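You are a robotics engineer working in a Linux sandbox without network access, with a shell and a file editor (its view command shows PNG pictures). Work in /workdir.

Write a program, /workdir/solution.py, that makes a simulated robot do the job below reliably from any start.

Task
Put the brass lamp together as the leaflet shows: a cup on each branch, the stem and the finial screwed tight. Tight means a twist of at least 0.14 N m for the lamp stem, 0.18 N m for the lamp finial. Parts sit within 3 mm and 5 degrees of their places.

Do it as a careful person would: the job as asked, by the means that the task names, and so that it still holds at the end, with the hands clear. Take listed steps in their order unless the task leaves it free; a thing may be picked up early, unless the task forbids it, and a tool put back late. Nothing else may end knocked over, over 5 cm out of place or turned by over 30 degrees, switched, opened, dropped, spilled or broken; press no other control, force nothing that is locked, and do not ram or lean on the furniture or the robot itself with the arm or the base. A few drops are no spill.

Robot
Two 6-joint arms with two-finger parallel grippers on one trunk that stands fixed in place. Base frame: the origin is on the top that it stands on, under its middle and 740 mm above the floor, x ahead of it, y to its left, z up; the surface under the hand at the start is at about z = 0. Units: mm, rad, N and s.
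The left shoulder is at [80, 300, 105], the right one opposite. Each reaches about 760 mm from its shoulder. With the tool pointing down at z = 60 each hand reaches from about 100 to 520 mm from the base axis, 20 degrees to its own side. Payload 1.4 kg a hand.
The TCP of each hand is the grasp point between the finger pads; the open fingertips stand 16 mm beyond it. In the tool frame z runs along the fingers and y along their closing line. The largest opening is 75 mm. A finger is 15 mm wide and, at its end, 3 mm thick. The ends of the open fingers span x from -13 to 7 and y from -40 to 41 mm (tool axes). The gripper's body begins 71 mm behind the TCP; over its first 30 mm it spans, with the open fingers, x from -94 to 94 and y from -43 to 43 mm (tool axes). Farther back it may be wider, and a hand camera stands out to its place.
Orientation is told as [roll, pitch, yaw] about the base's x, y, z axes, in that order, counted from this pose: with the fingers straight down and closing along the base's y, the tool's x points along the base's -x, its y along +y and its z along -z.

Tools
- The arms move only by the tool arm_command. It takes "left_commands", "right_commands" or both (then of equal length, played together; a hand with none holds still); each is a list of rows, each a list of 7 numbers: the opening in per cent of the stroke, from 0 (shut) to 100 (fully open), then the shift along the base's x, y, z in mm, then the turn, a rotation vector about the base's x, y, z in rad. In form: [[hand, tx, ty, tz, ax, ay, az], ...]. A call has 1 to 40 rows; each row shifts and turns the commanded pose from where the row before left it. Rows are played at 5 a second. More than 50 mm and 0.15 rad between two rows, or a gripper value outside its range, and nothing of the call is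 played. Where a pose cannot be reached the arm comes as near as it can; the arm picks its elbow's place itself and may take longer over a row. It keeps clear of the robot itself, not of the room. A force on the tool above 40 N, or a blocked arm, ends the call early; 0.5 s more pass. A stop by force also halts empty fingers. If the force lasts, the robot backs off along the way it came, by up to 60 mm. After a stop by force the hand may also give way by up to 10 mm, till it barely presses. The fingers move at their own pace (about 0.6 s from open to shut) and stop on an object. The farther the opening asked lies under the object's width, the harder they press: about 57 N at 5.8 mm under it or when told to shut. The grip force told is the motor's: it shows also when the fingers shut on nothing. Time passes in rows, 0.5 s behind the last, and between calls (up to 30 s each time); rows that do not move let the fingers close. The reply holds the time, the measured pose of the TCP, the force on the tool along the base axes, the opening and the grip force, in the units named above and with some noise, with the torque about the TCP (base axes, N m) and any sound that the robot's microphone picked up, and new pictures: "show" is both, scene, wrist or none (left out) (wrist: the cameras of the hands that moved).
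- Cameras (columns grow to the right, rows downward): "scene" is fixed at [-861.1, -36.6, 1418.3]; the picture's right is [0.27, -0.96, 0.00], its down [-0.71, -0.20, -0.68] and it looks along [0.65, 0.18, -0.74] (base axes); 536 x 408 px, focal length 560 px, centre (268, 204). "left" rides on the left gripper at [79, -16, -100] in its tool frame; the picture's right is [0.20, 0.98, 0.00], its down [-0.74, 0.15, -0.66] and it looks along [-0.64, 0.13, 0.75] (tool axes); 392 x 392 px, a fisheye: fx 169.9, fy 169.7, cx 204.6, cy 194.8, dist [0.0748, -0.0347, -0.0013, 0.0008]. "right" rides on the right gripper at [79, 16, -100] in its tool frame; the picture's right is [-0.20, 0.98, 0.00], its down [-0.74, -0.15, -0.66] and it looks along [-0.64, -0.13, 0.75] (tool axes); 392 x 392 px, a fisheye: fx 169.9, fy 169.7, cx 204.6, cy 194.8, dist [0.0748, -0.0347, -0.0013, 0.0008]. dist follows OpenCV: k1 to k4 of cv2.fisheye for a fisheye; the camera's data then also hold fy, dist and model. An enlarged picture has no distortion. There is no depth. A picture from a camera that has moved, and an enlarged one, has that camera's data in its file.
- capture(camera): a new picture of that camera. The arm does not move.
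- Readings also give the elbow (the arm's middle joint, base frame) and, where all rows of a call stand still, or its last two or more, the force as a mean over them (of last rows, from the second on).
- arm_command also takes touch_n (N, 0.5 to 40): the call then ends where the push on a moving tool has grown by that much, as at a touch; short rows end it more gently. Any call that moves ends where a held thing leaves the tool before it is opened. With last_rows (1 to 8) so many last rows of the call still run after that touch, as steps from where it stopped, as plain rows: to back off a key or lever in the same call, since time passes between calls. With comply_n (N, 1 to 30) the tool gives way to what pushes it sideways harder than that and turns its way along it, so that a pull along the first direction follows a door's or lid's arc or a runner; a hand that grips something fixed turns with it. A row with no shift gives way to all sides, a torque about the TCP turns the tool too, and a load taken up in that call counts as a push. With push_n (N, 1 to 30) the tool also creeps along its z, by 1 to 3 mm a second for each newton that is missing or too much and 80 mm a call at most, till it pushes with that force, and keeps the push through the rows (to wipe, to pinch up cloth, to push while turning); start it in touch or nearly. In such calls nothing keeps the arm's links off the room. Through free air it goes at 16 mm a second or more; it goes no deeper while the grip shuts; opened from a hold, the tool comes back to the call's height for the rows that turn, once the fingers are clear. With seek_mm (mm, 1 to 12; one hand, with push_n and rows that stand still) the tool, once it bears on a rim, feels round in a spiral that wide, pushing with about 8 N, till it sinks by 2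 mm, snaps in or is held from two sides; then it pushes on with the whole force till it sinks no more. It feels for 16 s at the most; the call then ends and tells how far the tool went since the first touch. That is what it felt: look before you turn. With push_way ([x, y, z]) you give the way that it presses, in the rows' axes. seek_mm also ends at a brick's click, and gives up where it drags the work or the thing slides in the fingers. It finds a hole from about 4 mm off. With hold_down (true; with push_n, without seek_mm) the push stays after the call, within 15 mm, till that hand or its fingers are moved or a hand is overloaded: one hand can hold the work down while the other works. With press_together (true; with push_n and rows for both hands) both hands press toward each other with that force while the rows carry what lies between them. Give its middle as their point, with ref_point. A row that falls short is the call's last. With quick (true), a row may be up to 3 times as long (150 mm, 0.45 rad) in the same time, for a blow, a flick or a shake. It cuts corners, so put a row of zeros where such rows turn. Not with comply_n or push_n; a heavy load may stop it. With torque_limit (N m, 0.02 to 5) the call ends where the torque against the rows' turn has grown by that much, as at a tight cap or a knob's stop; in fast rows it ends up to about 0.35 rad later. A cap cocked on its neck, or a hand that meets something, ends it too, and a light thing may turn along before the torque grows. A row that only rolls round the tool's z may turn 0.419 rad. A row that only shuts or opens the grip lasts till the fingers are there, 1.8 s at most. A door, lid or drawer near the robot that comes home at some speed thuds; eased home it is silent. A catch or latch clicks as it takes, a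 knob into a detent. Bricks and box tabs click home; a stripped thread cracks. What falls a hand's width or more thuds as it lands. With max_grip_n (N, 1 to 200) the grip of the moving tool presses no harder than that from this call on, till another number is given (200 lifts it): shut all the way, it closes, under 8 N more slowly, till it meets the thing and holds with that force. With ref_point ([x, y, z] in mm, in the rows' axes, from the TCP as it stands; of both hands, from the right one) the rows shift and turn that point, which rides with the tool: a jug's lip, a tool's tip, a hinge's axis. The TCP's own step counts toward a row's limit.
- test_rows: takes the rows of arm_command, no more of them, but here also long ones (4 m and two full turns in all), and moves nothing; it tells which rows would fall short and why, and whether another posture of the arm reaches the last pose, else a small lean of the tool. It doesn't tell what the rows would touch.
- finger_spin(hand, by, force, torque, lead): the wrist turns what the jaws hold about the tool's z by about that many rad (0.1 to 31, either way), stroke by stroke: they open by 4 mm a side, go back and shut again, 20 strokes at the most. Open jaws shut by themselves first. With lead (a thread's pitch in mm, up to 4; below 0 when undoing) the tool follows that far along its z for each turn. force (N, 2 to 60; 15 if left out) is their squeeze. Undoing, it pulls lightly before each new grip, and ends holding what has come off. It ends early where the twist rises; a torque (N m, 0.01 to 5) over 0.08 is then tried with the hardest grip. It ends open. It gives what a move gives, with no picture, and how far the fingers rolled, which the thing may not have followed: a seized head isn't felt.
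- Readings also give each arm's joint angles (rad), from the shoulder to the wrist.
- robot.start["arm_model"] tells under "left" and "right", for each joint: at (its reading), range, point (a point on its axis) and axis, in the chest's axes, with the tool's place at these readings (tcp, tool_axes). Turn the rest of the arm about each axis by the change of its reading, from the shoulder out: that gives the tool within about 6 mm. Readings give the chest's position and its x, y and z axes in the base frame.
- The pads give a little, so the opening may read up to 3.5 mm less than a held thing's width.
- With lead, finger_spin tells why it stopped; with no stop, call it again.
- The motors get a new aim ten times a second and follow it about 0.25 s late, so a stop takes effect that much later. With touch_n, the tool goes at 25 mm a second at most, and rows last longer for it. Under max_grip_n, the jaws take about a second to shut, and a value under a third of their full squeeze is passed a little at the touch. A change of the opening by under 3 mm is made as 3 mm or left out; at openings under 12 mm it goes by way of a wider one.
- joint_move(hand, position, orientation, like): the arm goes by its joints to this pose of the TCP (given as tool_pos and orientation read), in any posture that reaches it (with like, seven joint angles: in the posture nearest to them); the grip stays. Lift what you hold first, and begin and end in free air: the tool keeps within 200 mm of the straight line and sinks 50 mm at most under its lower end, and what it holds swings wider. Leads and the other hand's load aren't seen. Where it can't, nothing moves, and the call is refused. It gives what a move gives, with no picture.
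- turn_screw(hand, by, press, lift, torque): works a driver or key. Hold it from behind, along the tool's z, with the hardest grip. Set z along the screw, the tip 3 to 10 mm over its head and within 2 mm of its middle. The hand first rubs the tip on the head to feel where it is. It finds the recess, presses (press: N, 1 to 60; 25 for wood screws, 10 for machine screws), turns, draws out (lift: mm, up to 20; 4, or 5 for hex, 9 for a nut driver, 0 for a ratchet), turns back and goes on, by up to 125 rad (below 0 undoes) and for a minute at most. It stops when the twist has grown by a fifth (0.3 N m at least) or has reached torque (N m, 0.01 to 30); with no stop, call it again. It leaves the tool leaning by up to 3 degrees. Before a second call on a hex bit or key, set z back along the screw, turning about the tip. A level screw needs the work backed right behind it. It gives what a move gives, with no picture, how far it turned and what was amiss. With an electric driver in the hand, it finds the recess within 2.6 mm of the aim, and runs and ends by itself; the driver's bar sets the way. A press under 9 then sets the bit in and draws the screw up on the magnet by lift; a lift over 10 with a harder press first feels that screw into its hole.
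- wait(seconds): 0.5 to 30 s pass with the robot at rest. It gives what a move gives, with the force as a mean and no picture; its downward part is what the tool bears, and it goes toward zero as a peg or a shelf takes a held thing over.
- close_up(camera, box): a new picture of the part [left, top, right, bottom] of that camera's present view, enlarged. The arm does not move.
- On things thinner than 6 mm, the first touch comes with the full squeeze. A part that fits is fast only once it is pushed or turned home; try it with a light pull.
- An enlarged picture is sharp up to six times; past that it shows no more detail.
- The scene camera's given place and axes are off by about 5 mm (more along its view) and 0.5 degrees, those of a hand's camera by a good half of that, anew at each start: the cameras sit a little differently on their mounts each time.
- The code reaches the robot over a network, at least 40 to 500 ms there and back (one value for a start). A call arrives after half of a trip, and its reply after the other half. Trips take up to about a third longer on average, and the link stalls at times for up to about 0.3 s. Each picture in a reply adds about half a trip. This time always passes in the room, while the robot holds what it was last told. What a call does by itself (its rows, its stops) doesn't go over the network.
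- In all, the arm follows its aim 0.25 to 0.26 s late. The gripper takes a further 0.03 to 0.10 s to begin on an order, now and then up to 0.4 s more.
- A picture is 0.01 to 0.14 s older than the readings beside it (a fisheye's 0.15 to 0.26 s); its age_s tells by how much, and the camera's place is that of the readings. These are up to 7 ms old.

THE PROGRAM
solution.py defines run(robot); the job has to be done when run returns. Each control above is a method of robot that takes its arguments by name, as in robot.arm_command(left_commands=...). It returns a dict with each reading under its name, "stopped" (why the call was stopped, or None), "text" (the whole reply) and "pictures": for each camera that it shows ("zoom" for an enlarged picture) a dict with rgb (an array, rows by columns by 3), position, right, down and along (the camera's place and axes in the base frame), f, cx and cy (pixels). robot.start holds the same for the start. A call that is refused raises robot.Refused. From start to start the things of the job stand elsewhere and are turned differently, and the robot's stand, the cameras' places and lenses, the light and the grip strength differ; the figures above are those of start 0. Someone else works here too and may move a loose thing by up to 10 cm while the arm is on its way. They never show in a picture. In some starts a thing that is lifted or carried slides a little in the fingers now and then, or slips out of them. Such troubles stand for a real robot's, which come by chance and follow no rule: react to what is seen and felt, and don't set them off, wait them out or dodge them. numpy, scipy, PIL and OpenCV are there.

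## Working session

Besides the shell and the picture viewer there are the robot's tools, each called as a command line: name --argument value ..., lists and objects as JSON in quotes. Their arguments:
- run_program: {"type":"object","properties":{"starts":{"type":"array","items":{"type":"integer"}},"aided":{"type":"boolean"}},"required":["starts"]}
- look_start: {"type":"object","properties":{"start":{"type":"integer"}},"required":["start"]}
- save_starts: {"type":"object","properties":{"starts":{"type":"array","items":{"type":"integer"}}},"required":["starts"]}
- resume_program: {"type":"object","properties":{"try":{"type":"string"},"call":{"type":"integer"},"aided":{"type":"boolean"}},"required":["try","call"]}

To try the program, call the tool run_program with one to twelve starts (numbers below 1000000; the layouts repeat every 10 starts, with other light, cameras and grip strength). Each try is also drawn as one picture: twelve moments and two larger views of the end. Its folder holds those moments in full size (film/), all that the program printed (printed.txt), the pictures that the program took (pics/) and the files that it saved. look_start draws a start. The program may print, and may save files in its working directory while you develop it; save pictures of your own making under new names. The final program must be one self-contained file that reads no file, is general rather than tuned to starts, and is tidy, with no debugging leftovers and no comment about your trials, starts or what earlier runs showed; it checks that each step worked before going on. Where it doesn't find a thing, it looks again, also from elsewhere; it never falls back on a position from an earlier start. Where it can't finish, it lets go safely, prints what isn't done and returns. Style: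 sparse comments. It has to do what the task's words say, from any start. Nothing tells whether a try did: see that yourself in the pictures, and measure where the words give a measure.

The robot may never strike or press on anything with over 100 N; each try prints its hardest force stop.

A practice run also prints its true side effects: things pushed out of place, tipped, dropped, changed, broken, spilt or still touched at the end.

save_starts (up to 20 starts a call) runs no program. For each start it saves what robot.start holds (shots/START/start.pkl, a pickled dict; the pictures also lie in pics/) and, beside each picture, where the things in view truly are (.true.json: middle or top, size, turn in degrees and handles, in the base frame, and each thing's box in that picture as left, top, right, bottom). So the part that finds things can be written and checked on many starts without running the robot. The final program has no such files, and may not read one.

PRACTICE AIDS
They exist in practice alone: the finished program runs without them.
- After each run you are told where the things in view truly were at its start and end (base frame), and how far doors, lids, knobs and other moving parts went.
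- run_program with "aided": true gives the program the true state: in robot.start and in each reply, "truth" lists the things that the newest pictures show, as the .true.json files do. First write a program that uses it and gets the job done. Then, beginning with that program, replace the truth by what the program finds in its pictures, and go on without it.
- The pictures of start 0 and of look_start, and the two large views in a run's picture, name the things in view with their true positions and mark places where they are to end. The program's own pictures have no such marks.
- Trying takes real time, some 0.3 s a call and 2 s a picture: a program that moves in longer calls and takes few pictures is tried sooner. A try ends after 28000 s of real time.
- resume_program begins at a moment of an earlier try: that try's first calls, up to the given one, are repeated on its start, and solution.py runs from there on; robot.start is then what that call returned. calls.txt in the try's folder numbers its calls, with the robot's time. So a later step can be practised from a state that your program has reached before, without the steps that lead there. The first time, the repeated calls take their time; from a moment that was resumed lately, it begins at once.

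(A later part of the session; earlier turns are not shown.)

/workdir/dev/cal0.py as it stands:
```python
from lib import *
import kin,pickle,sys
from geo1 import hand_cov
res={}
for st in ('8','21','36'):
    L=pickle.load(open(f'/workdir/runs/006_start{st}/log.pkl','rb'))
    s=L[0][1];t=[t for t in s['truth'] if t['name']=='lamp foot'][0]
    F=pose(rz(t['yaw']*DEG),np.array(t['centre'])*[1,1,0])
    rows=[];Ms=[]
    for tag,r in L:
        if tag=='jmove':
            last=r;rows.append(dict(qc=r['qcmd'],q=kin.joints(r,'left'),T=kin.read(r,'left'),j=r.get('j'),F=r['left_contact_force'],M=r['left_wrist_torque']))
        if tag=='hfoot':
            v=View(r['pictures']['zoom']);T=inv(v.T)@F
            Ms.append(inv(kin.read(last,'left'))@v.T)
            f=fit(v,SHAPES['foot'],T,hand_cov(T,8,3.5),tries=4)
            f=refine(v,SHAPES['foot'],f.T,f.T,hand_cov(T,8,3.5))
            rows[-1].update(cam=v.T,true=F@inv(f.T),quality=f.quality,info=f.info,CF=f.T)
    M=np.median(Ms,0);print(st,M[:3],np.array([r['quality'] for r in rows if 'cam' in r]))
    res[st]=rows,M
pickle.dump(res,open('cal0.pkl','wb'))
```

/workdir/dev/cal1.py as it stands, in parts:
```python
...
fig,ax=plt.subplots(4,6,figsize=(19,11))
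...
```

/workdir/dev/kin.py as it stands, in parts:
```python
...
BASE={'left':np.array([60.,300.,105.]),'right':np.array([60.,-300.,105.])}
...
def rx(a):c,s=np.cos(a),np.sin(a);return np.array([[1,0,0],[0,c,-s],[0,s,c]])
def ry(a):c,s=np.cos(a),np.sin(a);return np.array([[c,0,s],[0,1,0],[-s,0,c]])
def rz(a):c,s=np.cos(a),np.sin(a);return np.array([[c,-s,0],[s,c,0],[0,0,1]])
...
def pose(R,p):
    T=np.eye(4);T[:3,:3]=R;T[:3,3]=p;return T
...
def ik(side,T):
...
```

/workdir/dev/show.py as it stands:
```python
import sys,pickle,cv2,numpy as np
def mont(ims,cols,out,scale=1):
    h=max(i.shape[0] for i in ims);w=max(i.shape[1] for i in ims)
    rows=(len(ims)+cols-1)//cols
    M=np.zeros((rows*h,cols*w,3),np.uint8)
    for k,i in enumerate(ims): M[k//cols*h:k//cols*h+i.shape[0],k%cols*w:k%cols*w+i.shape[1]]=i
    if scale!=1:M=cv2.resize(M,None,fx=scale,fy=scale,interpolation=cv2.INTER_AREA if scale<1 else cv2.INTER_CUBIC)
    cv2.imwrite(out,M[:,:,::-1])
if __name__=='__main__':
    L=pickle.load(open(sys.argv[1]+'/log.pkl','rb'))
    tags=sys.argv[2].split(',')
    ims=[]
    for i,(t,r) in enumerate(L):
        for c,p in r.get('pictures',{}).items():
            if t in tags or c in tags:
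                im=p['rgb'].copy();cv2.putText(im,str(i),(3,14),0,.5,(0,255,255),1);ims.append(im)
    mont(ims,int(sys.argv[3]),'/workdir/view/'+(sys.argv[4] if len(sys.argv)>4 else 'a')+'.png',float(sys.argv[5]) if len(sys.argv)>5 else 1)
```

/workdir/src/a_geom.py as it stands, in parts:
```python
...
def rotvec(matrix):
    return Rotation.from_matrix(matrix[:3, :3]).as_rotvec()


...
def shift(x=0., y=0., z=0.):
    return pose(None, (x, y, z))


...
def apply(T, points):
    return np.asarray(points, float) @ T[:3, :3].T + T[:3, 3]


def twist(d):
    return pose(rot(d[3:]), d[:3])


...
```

View /workdir/view/a.png

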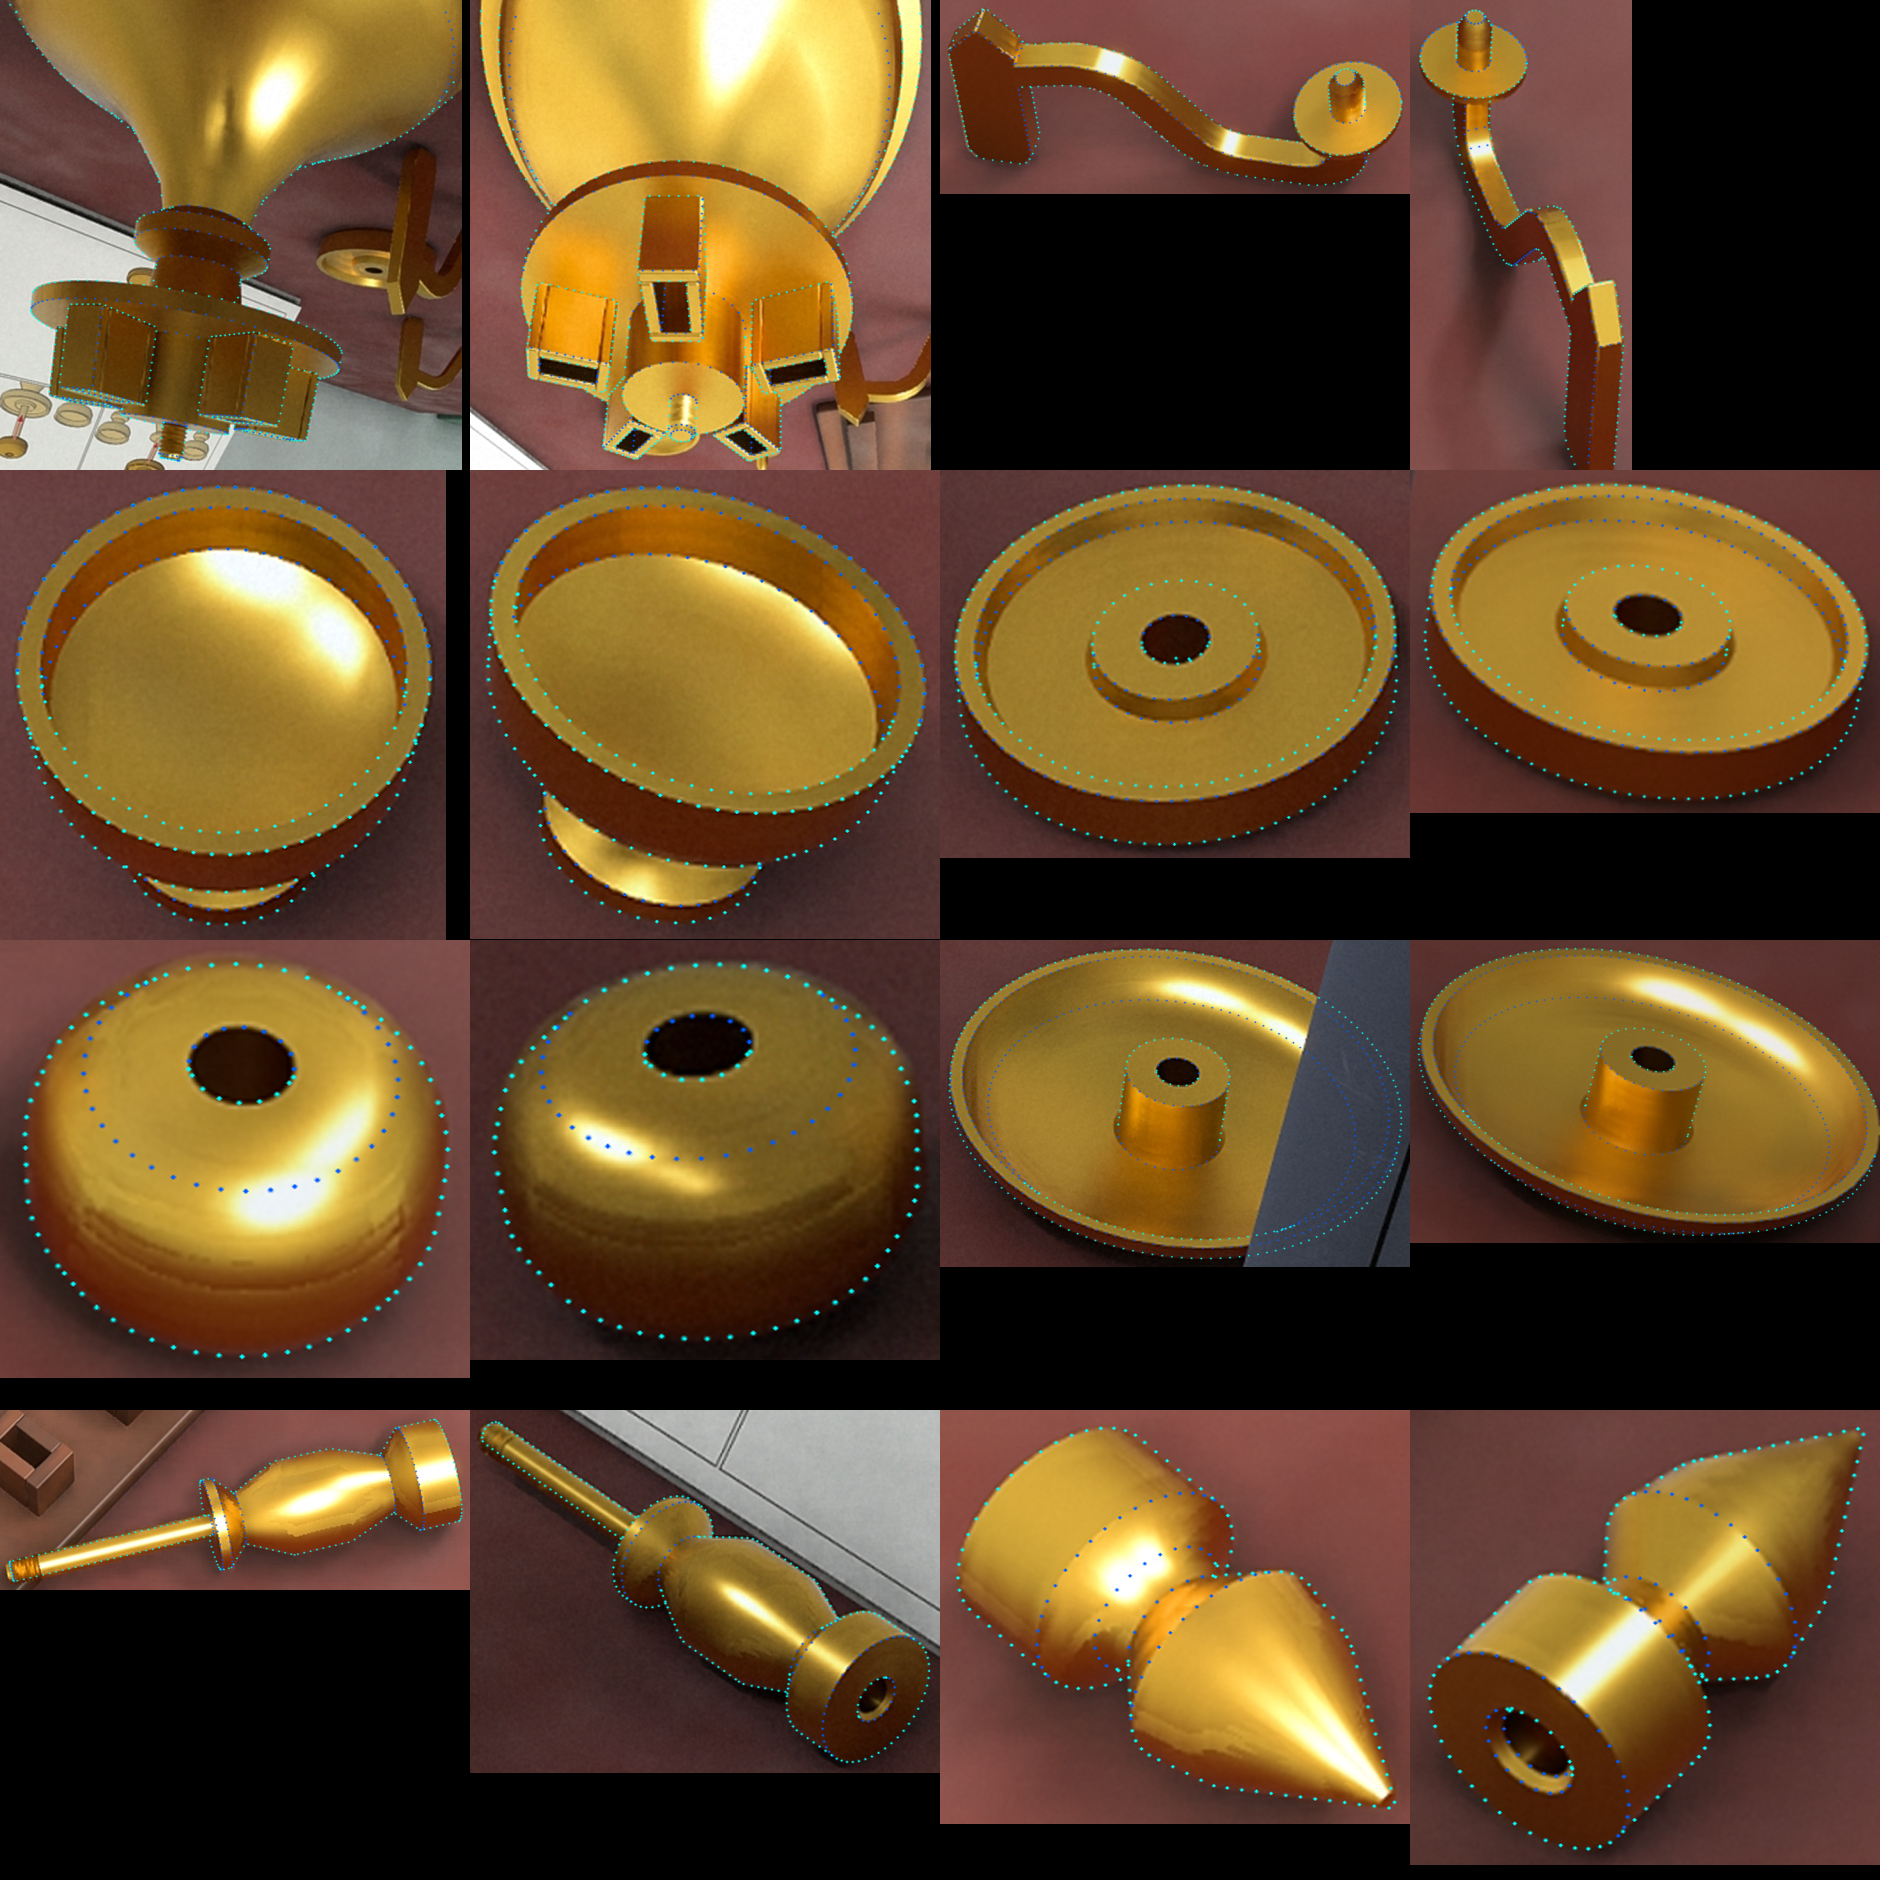

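```bash
cd /workdir/dev
cat > plot.py <<'E'
import cv2,numpy as np
from show import mont
COL=[(220,30,30),(20,140,20),(30,60,230),(200,130,0),(160,0,160),(0,150,150)]
class Ax:
    def __init__(s):s.d=[];s.t=''
    def plot(s,x,y=None,f='.-'):
        if y is None or isinstance(y,str):f=y or f;y=x;x=np.arange(len(y))
        s.d.append((np.array(x,float),np.array(y,float),f))
    def set_title(s,t):s.t=t
    def im(s,w,h):
        im=np.full((h,w,3),255,np.uint8);d=[e for e in s.d if len(e[0])]
        if not d:return im
        X=np.concatenate([e[0] for e in d]);Y=np.concatenate([e[1] for e in d])
        x0,x1,y0,y1=np.nanmin(X),np.nanmax(X)+1e-9,np.nanmin(Y),np.nanmax(Y)+1e-9
        f=lambda x,y:(int(40+(x-x0)/(x1-x0)*(w-50)),int(h-20-(y-y0)/(y1-y0)*(h-42)))
        def ticks(a,b):
            st=10**np.floor(np.log10((b-a)/2));st*=1 if (b-a)/st<6 else 2 if (b-a)/st<12 else 5
            return np.arange(np.ceil(a/st),b/st+1e-9)*st
        for x in ticks(x0,x1):cv2.line(im,f(x,y0),f(x,y1),(220,)*3);cv2.putText(im,'%g'%x,(f(x,y0)[0]-10,h-5),0,.35,(0,0,0))
        for y in ticks(y0,y1):cv2.line(im,f(x0,y),f(x1,y),(220,)*3);cv2.putText(im,'%g'%y,(2,f(x0,y)[1]+4),0,.35,(0,0,0))
        for k,(x,y,m) in enumerate(d):
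            P=[f(a,b) for a,b in zip(x,y) if np.isfinite(a+b)]
            for p in P:cv2.circle(im,p,2,COL[k%6],-1)
            if '-' in m:cv2.polylines(im,[np.array(P)],False,COL[k%6],1,cv2.LINE_AA)
        cv2.putText(im,s.t,(40,13),0,.42,(0,0,0));return im
def grid(r,c):return np.array([[Ax() for _ in range(c)] for _ in range(r)])
def save(ax,w=270,h=210,out='/workdir/view/p.png'):mont([a.im(w,h) for a in ax.ravel()],ax.shape[1],out)
E
sed -i 's/^import matplotlib.*/import plot/; s/^fig,ax=.*/ax=plot.grid(4,6)/; s/^plt.tight.*/plot.save(ax)/' cal1.py; python3 cal1.py
```

```text
(no output)
```

View /workdir/view/p.png

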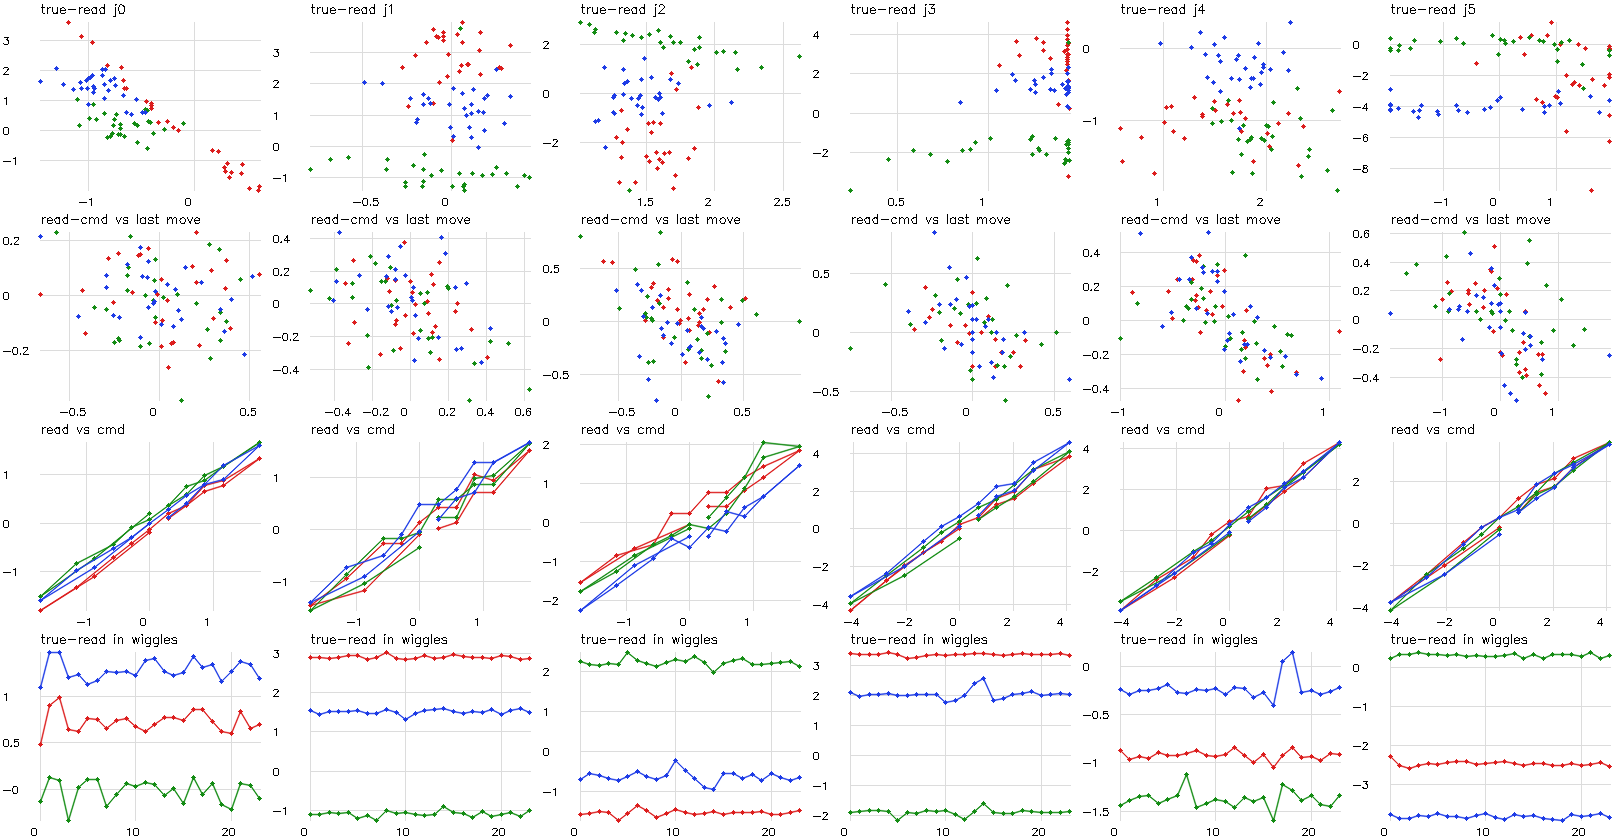

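```bash
cd /workdir/dev; cat > cal2.py <<'E'
from lib import *
import kin,pickle
from scipy.optimize import least_squares
res=pickle.load(open('cal0.pkl','rb'))
def chain(q,E=None):
    T=pose(rz(q[0]),kin.BASE['left']);Fs=[T]
    for k,(p,R) in enumerate([((20,0,0),ry(q[1])),((0,0,264),ry(q[2]-np.pi/2)),((245,0,60),ry(q[3]-np.pi/2)),((0,0,-74),rx(q[4]-np.pi/2)),((0,0,0),rz(q[5]))]):
        T=T@shift(*p)
        if E is not None:T=T@twist(E[k])
        T=T@pose(R);Fs.append(T)
    return T@pose(kin.DOWN,(-44,0,-166.3)),Fs
def torque(q):
    T,Fs=chain(q);ms=[(1,(0,0,130),1.4),(2,(130,0,50),1.0),(3,(20,0,-50),.45),(4,(0,0,-10),.35),(5,(0,0,-75),.6)]
    ax=[EZ,EY,EY,EY,EX,EZ];t=np.zeros(6)
    for k,p,m in ms:
        P=apply(Fs[k],p)
        for j in range(k+1):t[j]+=np.cross(P-Fs[j][:3,3],[0,0,-9.81*m])@(Fs[j][:3,:3]@ax[j])/1000
    return t
for st,(rows,M) in res.items():
    u,_,v=np.linalg.svd(M[:3,:3]);M[:3,:3]=u@v
    A=[r for r in rows[:30] if r['quality']>.6]
    for p,r in zip(rows,rows[1:]):r['dir']=np.sign(r['qc']-p['qc'])
    rows[0]['dir']=np.zeros(6)
    for r in A:r['qr']=kin.ik('left',r['cam']@inv(M));r['tq']=torque(r['qr'])
    for name,use in [('off+cam+base',()),('+grav',('g',)),('+dir',('d',)),('+grav+dir',('g','d')),('+links',('l',)),('+scale',('s',)),('+grav+dir+links',('g','d','l')),('all',('g','d','l','s'))]:
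        def pred(x,r):
            q=r['qr']+x[:6]
            if 'g' in use:q=q+x[18:24]*r['tq']
            if 'd' in use:q=q+x[24:30]*r['dir']
            if 's' in use:q=q+x[60:66]*(r['qr']-[0,0,1.5,1.3,1.57,0])
            T=chain(q,x[30:60].reshape(5,6) if 'l' in use else None)[0]
            B=shift(*kin.BASE['left'])
            return B@twist(x[6:12])@inv(B)@T@M@twist(x[12:18])
        def err(x,r):
            W=r['true']@inv(M);E=pred(x,r)@inv(M);return np.r_[W[:3,3]-E[:3,3],rotvec(W[:3,:3]@E[:3,:3].T)/DEG]
        sg=np.r_[[.05]*6,[5]*3,[.02]*3,[4]*3,[.02]*3,[.02]*6,[.01]*6,np.tile([2,2,2,.02,.02,.02],5),[.02]*6]
        s=least_squares(lambda y:np.r_[np.concatenate([err(y*sg,r)*[1,1,1,5,5,5] for r in A]),y*.7],np.zeros(66),max_nfev=8);x=s.x*sg
        e=np.array([err(x,r) for r in A]);print(st,name,len(A),'rms',np.sqrt((e**2).mean(0)))
        if name in('+grav+dir','all'):print('   off',x[:6]/DEG,'base',x[6:9],x[9:12]/DEG,'cam',x[12:15],x[15:18]/DEG,'\n   g',x[18:24]/DEG,'d',x[24:30]/DEG,'s',x[60:66]/DEG)
        if name=='all':print(x[30:60].reshape(5,6)/[1,1,1,DEG,DEG,DEG])
E
export OMP_NUM_THREADS=1; time python3 cal2.py
```

```text
8 off+cam+base 27 rms [0.42 0.55 0.3  0.1  0.11 0.15]
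8 +grav 27 rms [0.35 0.5  0.22 0.08 0.08 0.14]
8 +dir 27 rms [0.38 0.4  0.3  0.09 0.09 0.12]
8 +grav+dir 27 rms [0.35 0.36 0.23 0.07 0.08 0.11]
   off [ 0.29  0.2  -0.2   4.76 -0.98 -1.72] base [17.22 -0.71 -4.73] [ 0.07 -0.47  0.05] cam [-0.15 -2.36 -1.46] [ 0.14 -0.26  0.22] 
   g [ 0.    0.04 -0.01  0.5   0.69 -0.  ] d [-0.08 -0.02  0.01 -0.01 -0.02 -0.06] s [0. 0. 0. 0. 0. 0.]
8 +links 27 rms [0.39 0.48 0.26 0.09 0.1  0.16]
8 +scale 27 rms [0.4  0.53 0.32 0.08 0.09 0.14]
8 +grav+dir+links 27 rms [0.33 0.36 0.24 0.06 0.07 0.11]
8 all 27 rms [0.3  0.37 0.24 0.06 0.06 0.1 ]
   off [ 0.36  0.24 -0.23  3.51 -0.72 -1.56] base [17.74 -1.06 -3.8 ] [-0.02 -0.5   0.06] cam [-0.18 -2.57 -1.14] [ 0.14 -0.28  0.18] 
   g [-0.    0.03  0.01  0.62  0.46 -0.  ] d [-0.07 -0.    0.   -0.04 -0.01 -0.06] s [ 0.19  0.13  0.21  0.39 -0.18 -0.01]
[[-0.11 -0.35 -0.63 -0.08  0.04  0.1 ]
 [ 0.05 -0.35 -0.17  0.19 -0.04  0.15]
 [-0.32 -0.35  0.35 -0.06  0.56 -0.08]
 [-0.46 -0.35  0.38 -0.12  0.37 -0.15]
 [-0.46 -0.45 -0.2  -0.12  0.24 -0.25]]
21 off+cam+base 26 rms [0.45 0.74 0.49 0.14 0.13 0.13]
21 +grav 26 rms [0.34 0.7  0.34 0.1  0.08 0.13]
21 +dir 26 rms [0.42 0.54 0.45 0.12 0.12 0.1 ]
21 +grav+dir 26 rms [0.35 0.53 0.31 0.1  0.08 0.1 ]
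   off [ 0.13 -0.01  0.15 -0.89 -1.45  0.41] base [-1.45  2.57 -0.33] [ 0.09 -0.82  0.02] cam [-1.41 -3.57  2.51] [ 0.1  -0.47 -0.15] 
   g [0.   0.06 0.07 0.41 0.55 0.  ] d [-0.1  -0.01 -0.02 -0.03 -0.03  0.02] s [0. 0. 0. 0. 0. 0.]
21 +links 26 rms [0.34 0.61 0.33 0.12 0.13 0.09]
21 +scale 26 rms [0.42 0.67 0.38 0.11 0.09 0.13]
21 +grav+dir+links 26 rms [0.3  0.51 0.31 0.09 0.07 0.08]
21 all 26 rms [0.29 0.48 0.31 0.09 0.07 0.07]
   off [ 0.16 -0.01  0.34 -0.69 -0.9   0.31] base [0.2  1.54 0.35] [ 0.12 -0.78  0.03] cam [-1.39 -2.78  1.72] [ 0.08 -0.49 -0.15] 
   g [0.   0.04 0.02 0.5  0.98 0.  ] d [-0.11 -0.01 -0.01 -0.02 -0.02  0.  ] s [ 0.36  0.22  0.02 -0.07  0.16 -0.01]
[[-0.86  0.58  0.06  0.21 -0.   -0.04]
 [-0.04  0.58 -0.2  -0.32  0.06 -0.01]
 [-0.29  0.58 -0.19 -0.16 -0.11  0.2 ]
 [-0.34  0.58 -0.65 -0.14 -0.26 -0.05]
 [-0.35 -0.04 -0.78 -0.14  0.18  0.05]]
36 off+cam+base 27 rms [0.37 0.47 0.31 0.11 0.06 0.11]
36 +grav 27 rms [0.37 0.45 0.28 0.07 0.06 0.11]
36 +dir 27 rms [0.31 0.37 0.3  0.08 0.07 0.11]
36 +grav+dir 27 rms [0.29 0.36 0.28 0.06 0.06 0.1 ]
   off [-0.    0.15  0.42  2.34 -0.17 -2.57] base [ 9.53 -0.15 -1.67] [-0.04 -0.45  0.  ] cam [ 2.82 -2.06  1.14] [0.16 0.17 0.04] 
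   g [ 0.    0.03 -0.04  0.39  0.85  0.  ] d [-0.07 -0.02 -0.01 -0.01 -0.03 -0.02] s [0. 0. 0. 0. 0. 0.]
36 +links 27 rms [0.36 0.4  0.25 0.09 0.08 0.1 ]
36 +scale 27 rms [0.37 0.44 0.29 0.07 0.06 0.11]
36 +grav+dir+links 27 rms [0.27 0.28 0.22 0.05 0.06 0.08]
36 all 27 rms [0.27 0.28 0.22 0.05 0.05 0.08]
   off [-0.08  0.12  0.27  1.8   0.18 -2.15] base [10.12 -0.13 -0.83] [ 0.16 -0.58 -0.01] cam [ 2.69 -2.07  1.02] [0.18 0.2  0.02] 
   g [ 0.    0.02 -0.    0.39  0.08 -0.  ] d [-0.09 -0.01 -0.   -0.01 -0.05 -0.01] s [ 0.25  0.15 -0.04 -0.03 -0.26 -0.02]
[[-0.07 -0.01 -0.15 -0.16  0.02 -0.01]
 [-0.02 -0.01 -0.31 -0.33  0.04  0.17]
 [ 0.11 -0.01  0.2  -0.19  0.29  0.16]
 [-0.34 -0.01  0.25  0.03  0.14 -0.25]
 [-0.34  0.79 -0.53  0.03  0.04 -0.34]]
real	0m37.550s
user	0m37.486s
sys	0m0.024s
```

```bash
cd /workdir; ls; wc -l src/* dev/*.py; ls runs
```

```text
dev
pics
runs
shots
solution.py
src
start0
view
  241 src/a_geom.py
   49 src/b_parts.py
  169 src/c_vision.py
   21 dev/cal0.py
   19 dev/cal1.py
   40 dev/cal2.py
   14 dev/data.py
   37 dev/ex.py
   18 dev/geo0.py
   79 dev/geo1.py
   39 dev/kin.py
   20 dev/kin0.py
   23 dev/lib.py
   20 dev/mont.py
   17 dev/ortho.py
   27 dev/plot.py
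   34 dev/rect.py
   17 dev/show.py
   13 dev/t.py
  897 total
002_start1
003_start9
004_start8
005_start11
005_start15
005_start20
005_start21
005_start22
005_start23
005_start24
005_start25
005_start26
005_start27
005_start28
005_start29
006_start21
006_start36
006_start8
```

```bash
cd /workdir; cat src/a_geom.py src/b_parts.py
```

```text
"""Assembles the brass lamp: branches, cups, stem, drip dish, spacer, bowl, finial."""
import cv2
import numpy as np
from scipy.spatial import ConvexHull
from scipy.spatial.transform import Rotation

DEG = np.pi / 180
EX, EY, EZ = np.eye(3)


# ---------------------------------------------------------------- poses

def rot(vector):
    return cv2.Rodrigues(np.asarray(vector, float))[0]


def rotvec(matrix):
    return Rotation.from_matrix(matrix[:3, :3]).as_rotvec()


def rx(a):
    c, s = np.cos(a), np.sin(a)
    return np.array([[1, 0, 0], [0, c, -s], [0, s, c]])


def ry(a):
    c, s = np.cos(a), np.sin(a)
    return np.array([[c, 0, s], [0, 1, 0], [-s, 0, c]])


def rz(a):
    c, s = np.cos(a), np.sin(a)
    return np.array([[c, -s, 0], [s, c, 0], [0, 0, 1]])


def pose(R=None, p=(0, 0, 0)):
    T = np.eye(4)
    if R is not None:
        T[:3, :3] = R
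    T[:3, 3] = p
    return T


def shift(x=0., y=0., z=0.):
    return pose(None, (x, y, z))


def inv(T):
    return pose(T[:3, :3].T, -T[:3, :3].T @ T[:3, 3])


def apply(T, points):
    return np.asarray(points, float) @ T[:3, :3].T + T[:3, 3]


def twist(d):
    return pose(rot(d[3:]), d[:3])


def untwist(T):
    return np.r_[T[:3, 3], rotvec(T)]


def skew(v):
    return np.array([[0, -v[2], v[1]], [v[2], 0, -v[0]], [-v[1], v[0], 0]])


def adjoint(T):
    R = T[:3, :3]
    return np.block([[R, skew(T[:3, 3]) @ R], [np.zeros((3, 3)), R]])


def spread(mm, degrees):
    """Covariance of a twist."""
    return np.diag(np.r_[np.broadcast_to(mm, 3), np.broadcast_to(degrees, 3) * DEG] ** 2)


def norm(v):
    return np.linalg.norm(v, axis=-1)


def unit(v):
    v = np.asarray(v, float)
    return v / np.maximum(norm(v), 1e-9)[..., None]


def wrap(a):
    return (a + np.pi) % (2 * np.pi) - np.pi


def angle(a, b):
    return np.arctan2(norm(np.cross(a, b)), np.dot(a, b))


def swing(a, b):
    """The least rotation that takes direction a to b."""
    return rot(unit(np.cross(a, b)) * angle(a, b))


def heading(v):
    return np.arctan2(v[1], v[0])


# ---------------------------------------------------------------- shapes

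SHARP = np.cos(32 * DEG)


class Lathe:
    """A turned solid; the profile (r, z) runs up its outside."""

    def __init__(self, profile, at=(0, 0, 0), step=2.):
        self.profile, self.at = np.array(profile, float), np.array(at, float)
        a, b = self.profile[:-1], self.profile[1:]
        self.normals = unit((b - a)[:, ::-1] * [1, -1])
        edges, flanks = [], []
        closed = np.allclose(a[0], b[-1])
        for k in range(0 if closed else 1, len(a)):
            r, z = a[k]
            if r > .5:
                t = np.linspace(0, 2 * np.pi, max(16, int(step ** -1 * 2 * np.pi * np.ceil(r - .3))), endpoint=False)
                out = np.c_[np.cos(t), np.sin(t), 0 * t]
                faces = [out * n[0] + EZ * n[1] for n in (self.normals[k - 1], self.normals[k])]
                edges.append(np.stack([out * r + EZ * z + self.at, np.cross(EZ, out), *faces], 1))
        for k in np.flatnonzero(np.abs(self.normals[:, 0]) > .05):
            n = max(1, int(round(norm(b[k] - a[k]) / step)))
            flanks += [np.r_[a[k] + (b[k] - a[k]) * (i + .5) / n, self.normals[k]] for i in range(n)]
        self.edges, self.flanks = np.concatenate(edges), np.array(flanks)

    def outline(self, eye):
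        """Points and normals where the line of sight grazes the flanks."""
        e = eye - self.at
        r, z, nr, nz = np.tile(self.flanks, (2, 1)).T
        c = (r - nz * (e[2] - z) / nr) / max(np.hypot(e[0], e[1]), 1e-6)
        t = heading(e) + np.arccos(np.clip(c, -1, 1)) * np.repeat([1, -1], len(self.flanks))
        points = np.c_[r * np.cos(t), r * np.sin(t), z] + self.at
        return points, np.c_[nr * np.cos(t), nr * np.sin(t), nz], np.abs(c) < 1

    def hides(self, eye, points):
        e, d = eye - self.at, points - eye
        (r0, z0), (r1, z1) = self.profile[:-1].T, self.profile[1:].T
        flat = np.abs(z1 - z0) < 1e-3
        dz = np.where(np.abs(d[:, 2:]) < 1e-9, 1e-9, d[:, 2:])
        A, B, C = (d[:, :2] ** 2).sum(1)[:, None], (d[:, :2] @ e[:2])[:, None], e[:2] @ e[:2]
        t = (z0[flat] - e[2]) / dz
        rr = A * t * t + 2 * B * t + C
        hit = ((t > 0) & (t < 1) & ((rr - r0[flat] ** 2) * (rr - r1[flat] ** 2) < 0)).any(1)
        r0, z0, r1, z1 = r0[~flat], z0[~flat], r1[~flat], z1[~flat]
        k = (r1 - r0) / (z1 - z0)
        u, v = r0 + k * (e[2] - z0), k * dz
        a, b, c = A - v * v + 1e-12, B - u * v, C - u * u
        disc = b * b - a * c
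        root = np.sqrt(np.maximum(disc, 0))
        for t in ((-b - root) / a, (-b + root) / a):
            z = e[2] + t * dz
            hit |= ((disc > 0) & (t > 0) & (t < 1) & ((z - z0) * (z - z1) < 0)).any(1)
        return hit

    def triangles(self):
        t = np.linspace(0, 2 * np.pi, 21)
        r, z = self.profile.T[:, :, None]
        grid = np.stack([r * np.cos(t), r * np.sin(t), z + 0 * t], -1) + self.at
        a, b, c, d = grid[:-1, :-1], grid[:-1, 1:], grid[1:, 1:], grid[1:, :-1]
        return np.concatenate([np.stack(f, -2).reshape(-1, 3, 3) for f in ((a, b, c), (a, c, d))])


class Block:
    """A solid with flat faces, given as convex pieces; loops are the outlines of its side faces."""

    def __init__(self, pieces, loops=(), width=0., T=np.eye(4), step=2.):
        faces, edges = [], []
        for piece in pieces:
            piece = np.array(piece, float)
            if piece.shape[1] == 2:
                piece = np.array([(x, y, z) for x, z in piece for y in (-width / 2, width / 2)])
            hull = ConvexHull(piece := apply(T, piece))
            for corners, plane in zip(piece[hull.simplices], hull.equations):
                turn = np.cross(corners[1] - corners[0], corners[2] - corners[0]) @ plane[:3]
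                faces.append(corners if turn > 0 else corners[::-1])
        for loop, w in loops:
            a = np.array([(x, 0, z) for x, z in loop], float)
            along = np.roll(a, -1, 0) - a
            normals = np.cross(EY, unit(along))
            for k in range(len(a)):
                lines = [(a[k] + side * w / 2 * EY, along[k], normals[k], side * EY) for side in (-1, 1)]
                lines.append((a[k] - w / 2 * EY, w * EY, normals[k - 1], normals[k]))
                for start, run, n1, n2 in lines:
                    n = max(1, int(round(norm(run) / step)))
                    edges += [(start + run * (i + .5) / n, unit(run), n1, n2) for i in range(n)]
        self.faces = np.array(faces)
        self.edges = np.array(edges).reshape(-1, 4, 3) @ T[:3, :3].T
        self.edges[:, 0] += T[:3, 3]

    def hides(self, eye, points):
        f = self.faces - eye
        n = np.cross(f[:, 1] - f[:, 0], f[:, 2] - f[:, 0])
        offset = (n * f[:, 0]).sum(1)
        f, n, offset = f[offset < 0], n[offset < 0], offset[offset < 0]
        d = points - eye
        hit = d @ n.T < offset
        for k in range(3):
            hit &= d @ np.cross(f[:, k], f[:, k - 2]).T <= 0
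        return hit.any(1)

    def triangles(self):
        return self.faces


class Shape:
    def __init__(self, *solids):
        self.solids = solids
        self.edges = np.concatenate([s.edges for s in solids])
        self.faces = np.concatenate([s.triangles() for s in solids])
        corners = self.faces.reshape(-1, 3)
        self.hull = corners[ConvexHull(corners).vertices]
        self.middle = (corners.min(0) + corners.max(0)) / 2
        self.radius = norm(corners - self.middle).max()

    def hides(self, eye, points):
        hit = np.zeros(len(points), bool)
        d = unit(points - eye)
        near = np.flatnonzero(norm(np.cross(d, self.middle - eye)) < self.radius)
        for solid in self.solids:
            near = near[~hit[near]]
            hit[near] = solid.hides(eye, points[near])
        return hit

    def candidates(self, eye):
        """Edge points, the normals of their sight planes, outward directions, use and contour flags."""
        p, t, n1, n2 = self.edges.transpose(1, 0, 2)
        v = eye - p
        front1, front2 = (n1 * v).sum(1) > 0, (n2 * v).sum(1) > 0
        m, out = unit(np.cross(v, t)), unit(n1 + n2)
        m *= np.where((m * out).sum(1) < 0, -1, 1)[:, None]
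        contour = front1 != front2
        rows = [(p, m, out, contour | (front1 & front2 & ((n1 * n2).sum(1) < SHARP)), contour)]
        for solid in self.solids:
            if isinstance(solid, Lathe):
                p, n, ok = solid.outline(eye)
                rows.append((p, n, n, ok, ok))
        return [np.concatenate(column) for column in zip(*rows)]
# ---------------------------------------------------------------- the parts (mm; z up as assembled)

def box(x0, x1, z0, z1):
    return [(x0, z0), (x1, z0), (x1, z1), (x0, z1)]


DIM = dict(
    foot=[(0, 0), (66, 0), (66, 4.9), (60, 4.9), (60.5, 9), (56.8, 14.5), (39, 24.2), (25, 33), (15.1, 45), (11.5, 54.5),
          (18.9, 58.8), (18.9, 62.8), (12.1, 67), (12.1, 83), (44, 83), (44, 87), (16, 87), (16, 109), (3.55, 109),
          (3.55, 117.9), (2.8, 119), (0, 119)],
    socket=[30, 9.82, 6, 7.25, 3.3, 87, 106.55],
    tab=[(-4.9, 0), (4.9, 0), (6.85, 3.3), (6.85, 41.9), (0, 51.9), (-6.85, 41.9), (-6.85, 3.3)],
    lower=[(6.85, 31.7), (17.3, 35.1), (21.2, 35.6), (25.5, 34.4), (28.2, 32), (40.2, 14.1), (44.3, 10.6), (50.9, 8.2),
           (68.3, 8.2), (73.8, 10.6), (77.8, 14.7), (80, 19.8), (80, 35)],
    upper=[(6.85, 39.4), (15.8, 42.5), (21.6, 43.1), (28.9, 41.2), (34.1, 36.6), (46, 19), (48.3, 17.1), (52, 15.5),
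           (66.8, 15.5), (70.3, 17.2), (71.8, 19), (72.6, 21), (72.6, 35)],
    thick=[5.6],
    peg=[(0, 35), (11, 35), (11, 37.1), (3.55, 37.1), (3.55, 46), (2, 49.2), (0, 49.2)],
    pegx=[76.3],
    cup=[(0, 14), (4, 14), (4, 0), (11.9, 0), (11.9, 2.9), (7.9, 7), (7.8, 10.1), (18.4, 17.6), (21.6, 22.5), (22.75, 28),
         (22.75, 31.9), (20.15, 31.9), (20.15, 23.9), (13, 20), (0, 18)],
    dish=[(4.5, 0), (22, 0), (29.5, 1.9), (29.5, 10), (26.9, 10), (26.9, 5.6), (11.1, 5.6), (11.1, 10), (4.5, 10), (4.5, 0)],
    spacer=[(4.45, 0), (9, 0), (13.5, 2), (16.5, 5.5), (17.8, 11), (16.5, 16.5), (13.5, 20), (9, 22), (4.45, 22), (4.45, 0)],
    bowl=[(4.45, 0), (20, 0), (39, 5), (47.9, 13.2), (47.9, 16.1), (45.35, 16.1), (41, 10.5), (33, 7), (11, 4), (11, 22.1),
          (4.45, 22.1), (4.45, 0)],
    stem=[(0, 14), (4, 14), (4, 1.5), (5.5, 0), (16, 0), (16, 12.1), (9, 19.1), (14.5, 34.2), (14.5, 52.4), (7.8, 66.6),
          (13.9, 72.6), (13.9, 75.7), (3.5, 75.7), (3.5, 137.5), (2.7, 138.8), (0, 138.8)],
    finial=[(0, 12), (4, 12), (4, 1.5), (5.5, 0), (13, 0), (13, 14), (8.1, 17.7), (6.9, 22), (12.2, 30), (10.6, 38), (.5, 58), (0, 58)],
)


def build(name, D=DIM):
    if name == 'foot':
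        x, a, b, c, d, z0, z1 = D['socket']
        solids = [Lathe(D['foot'], step=3.)]
        for k in range(5):
            T = pose(rz(k * 72 * DEG)) @ pose(rx(90 * DEG), (x, 0, (z0 + z1) / 2))
            walls = [box(-a, -c, -b, b), box(c, a, -b, b), box(-c, c, -b, -d), box(-c, c, d, b)]
            solids.append(Block(walls, [(box(-a, a, -b, b), z1 - z0), (box(-c, c, -d, d)[::-1], z1 - z0)], z1 - z0, T))
        return Shape(*solids)
    if name == 'branch':
        tab, lower, upper, w = [list(map(tuple, D[k])) for k in ('tab', 'lower', 'upper')] + [D['thick'][0]]
        bar = [[lower[k], lower[k + 1], upper[k + 1], upper[k]] for k in range(len(lower) - 1)]
        loop = tab[:3] + lower + upper[::-1] + tab[3:]
        return Shape(Block([tab] + bar, [(loop, w)], w), Lathe(D['peg'], (D['pegx'][0], 0, 0), 1.5))
    return Shape(Lathe(D[name]))


SHAPES = {name: build(name) for name in ('foot', 'branch', 'cup', 'dish', 'spacer', 'bowl', 'stem', 'finial')}
```

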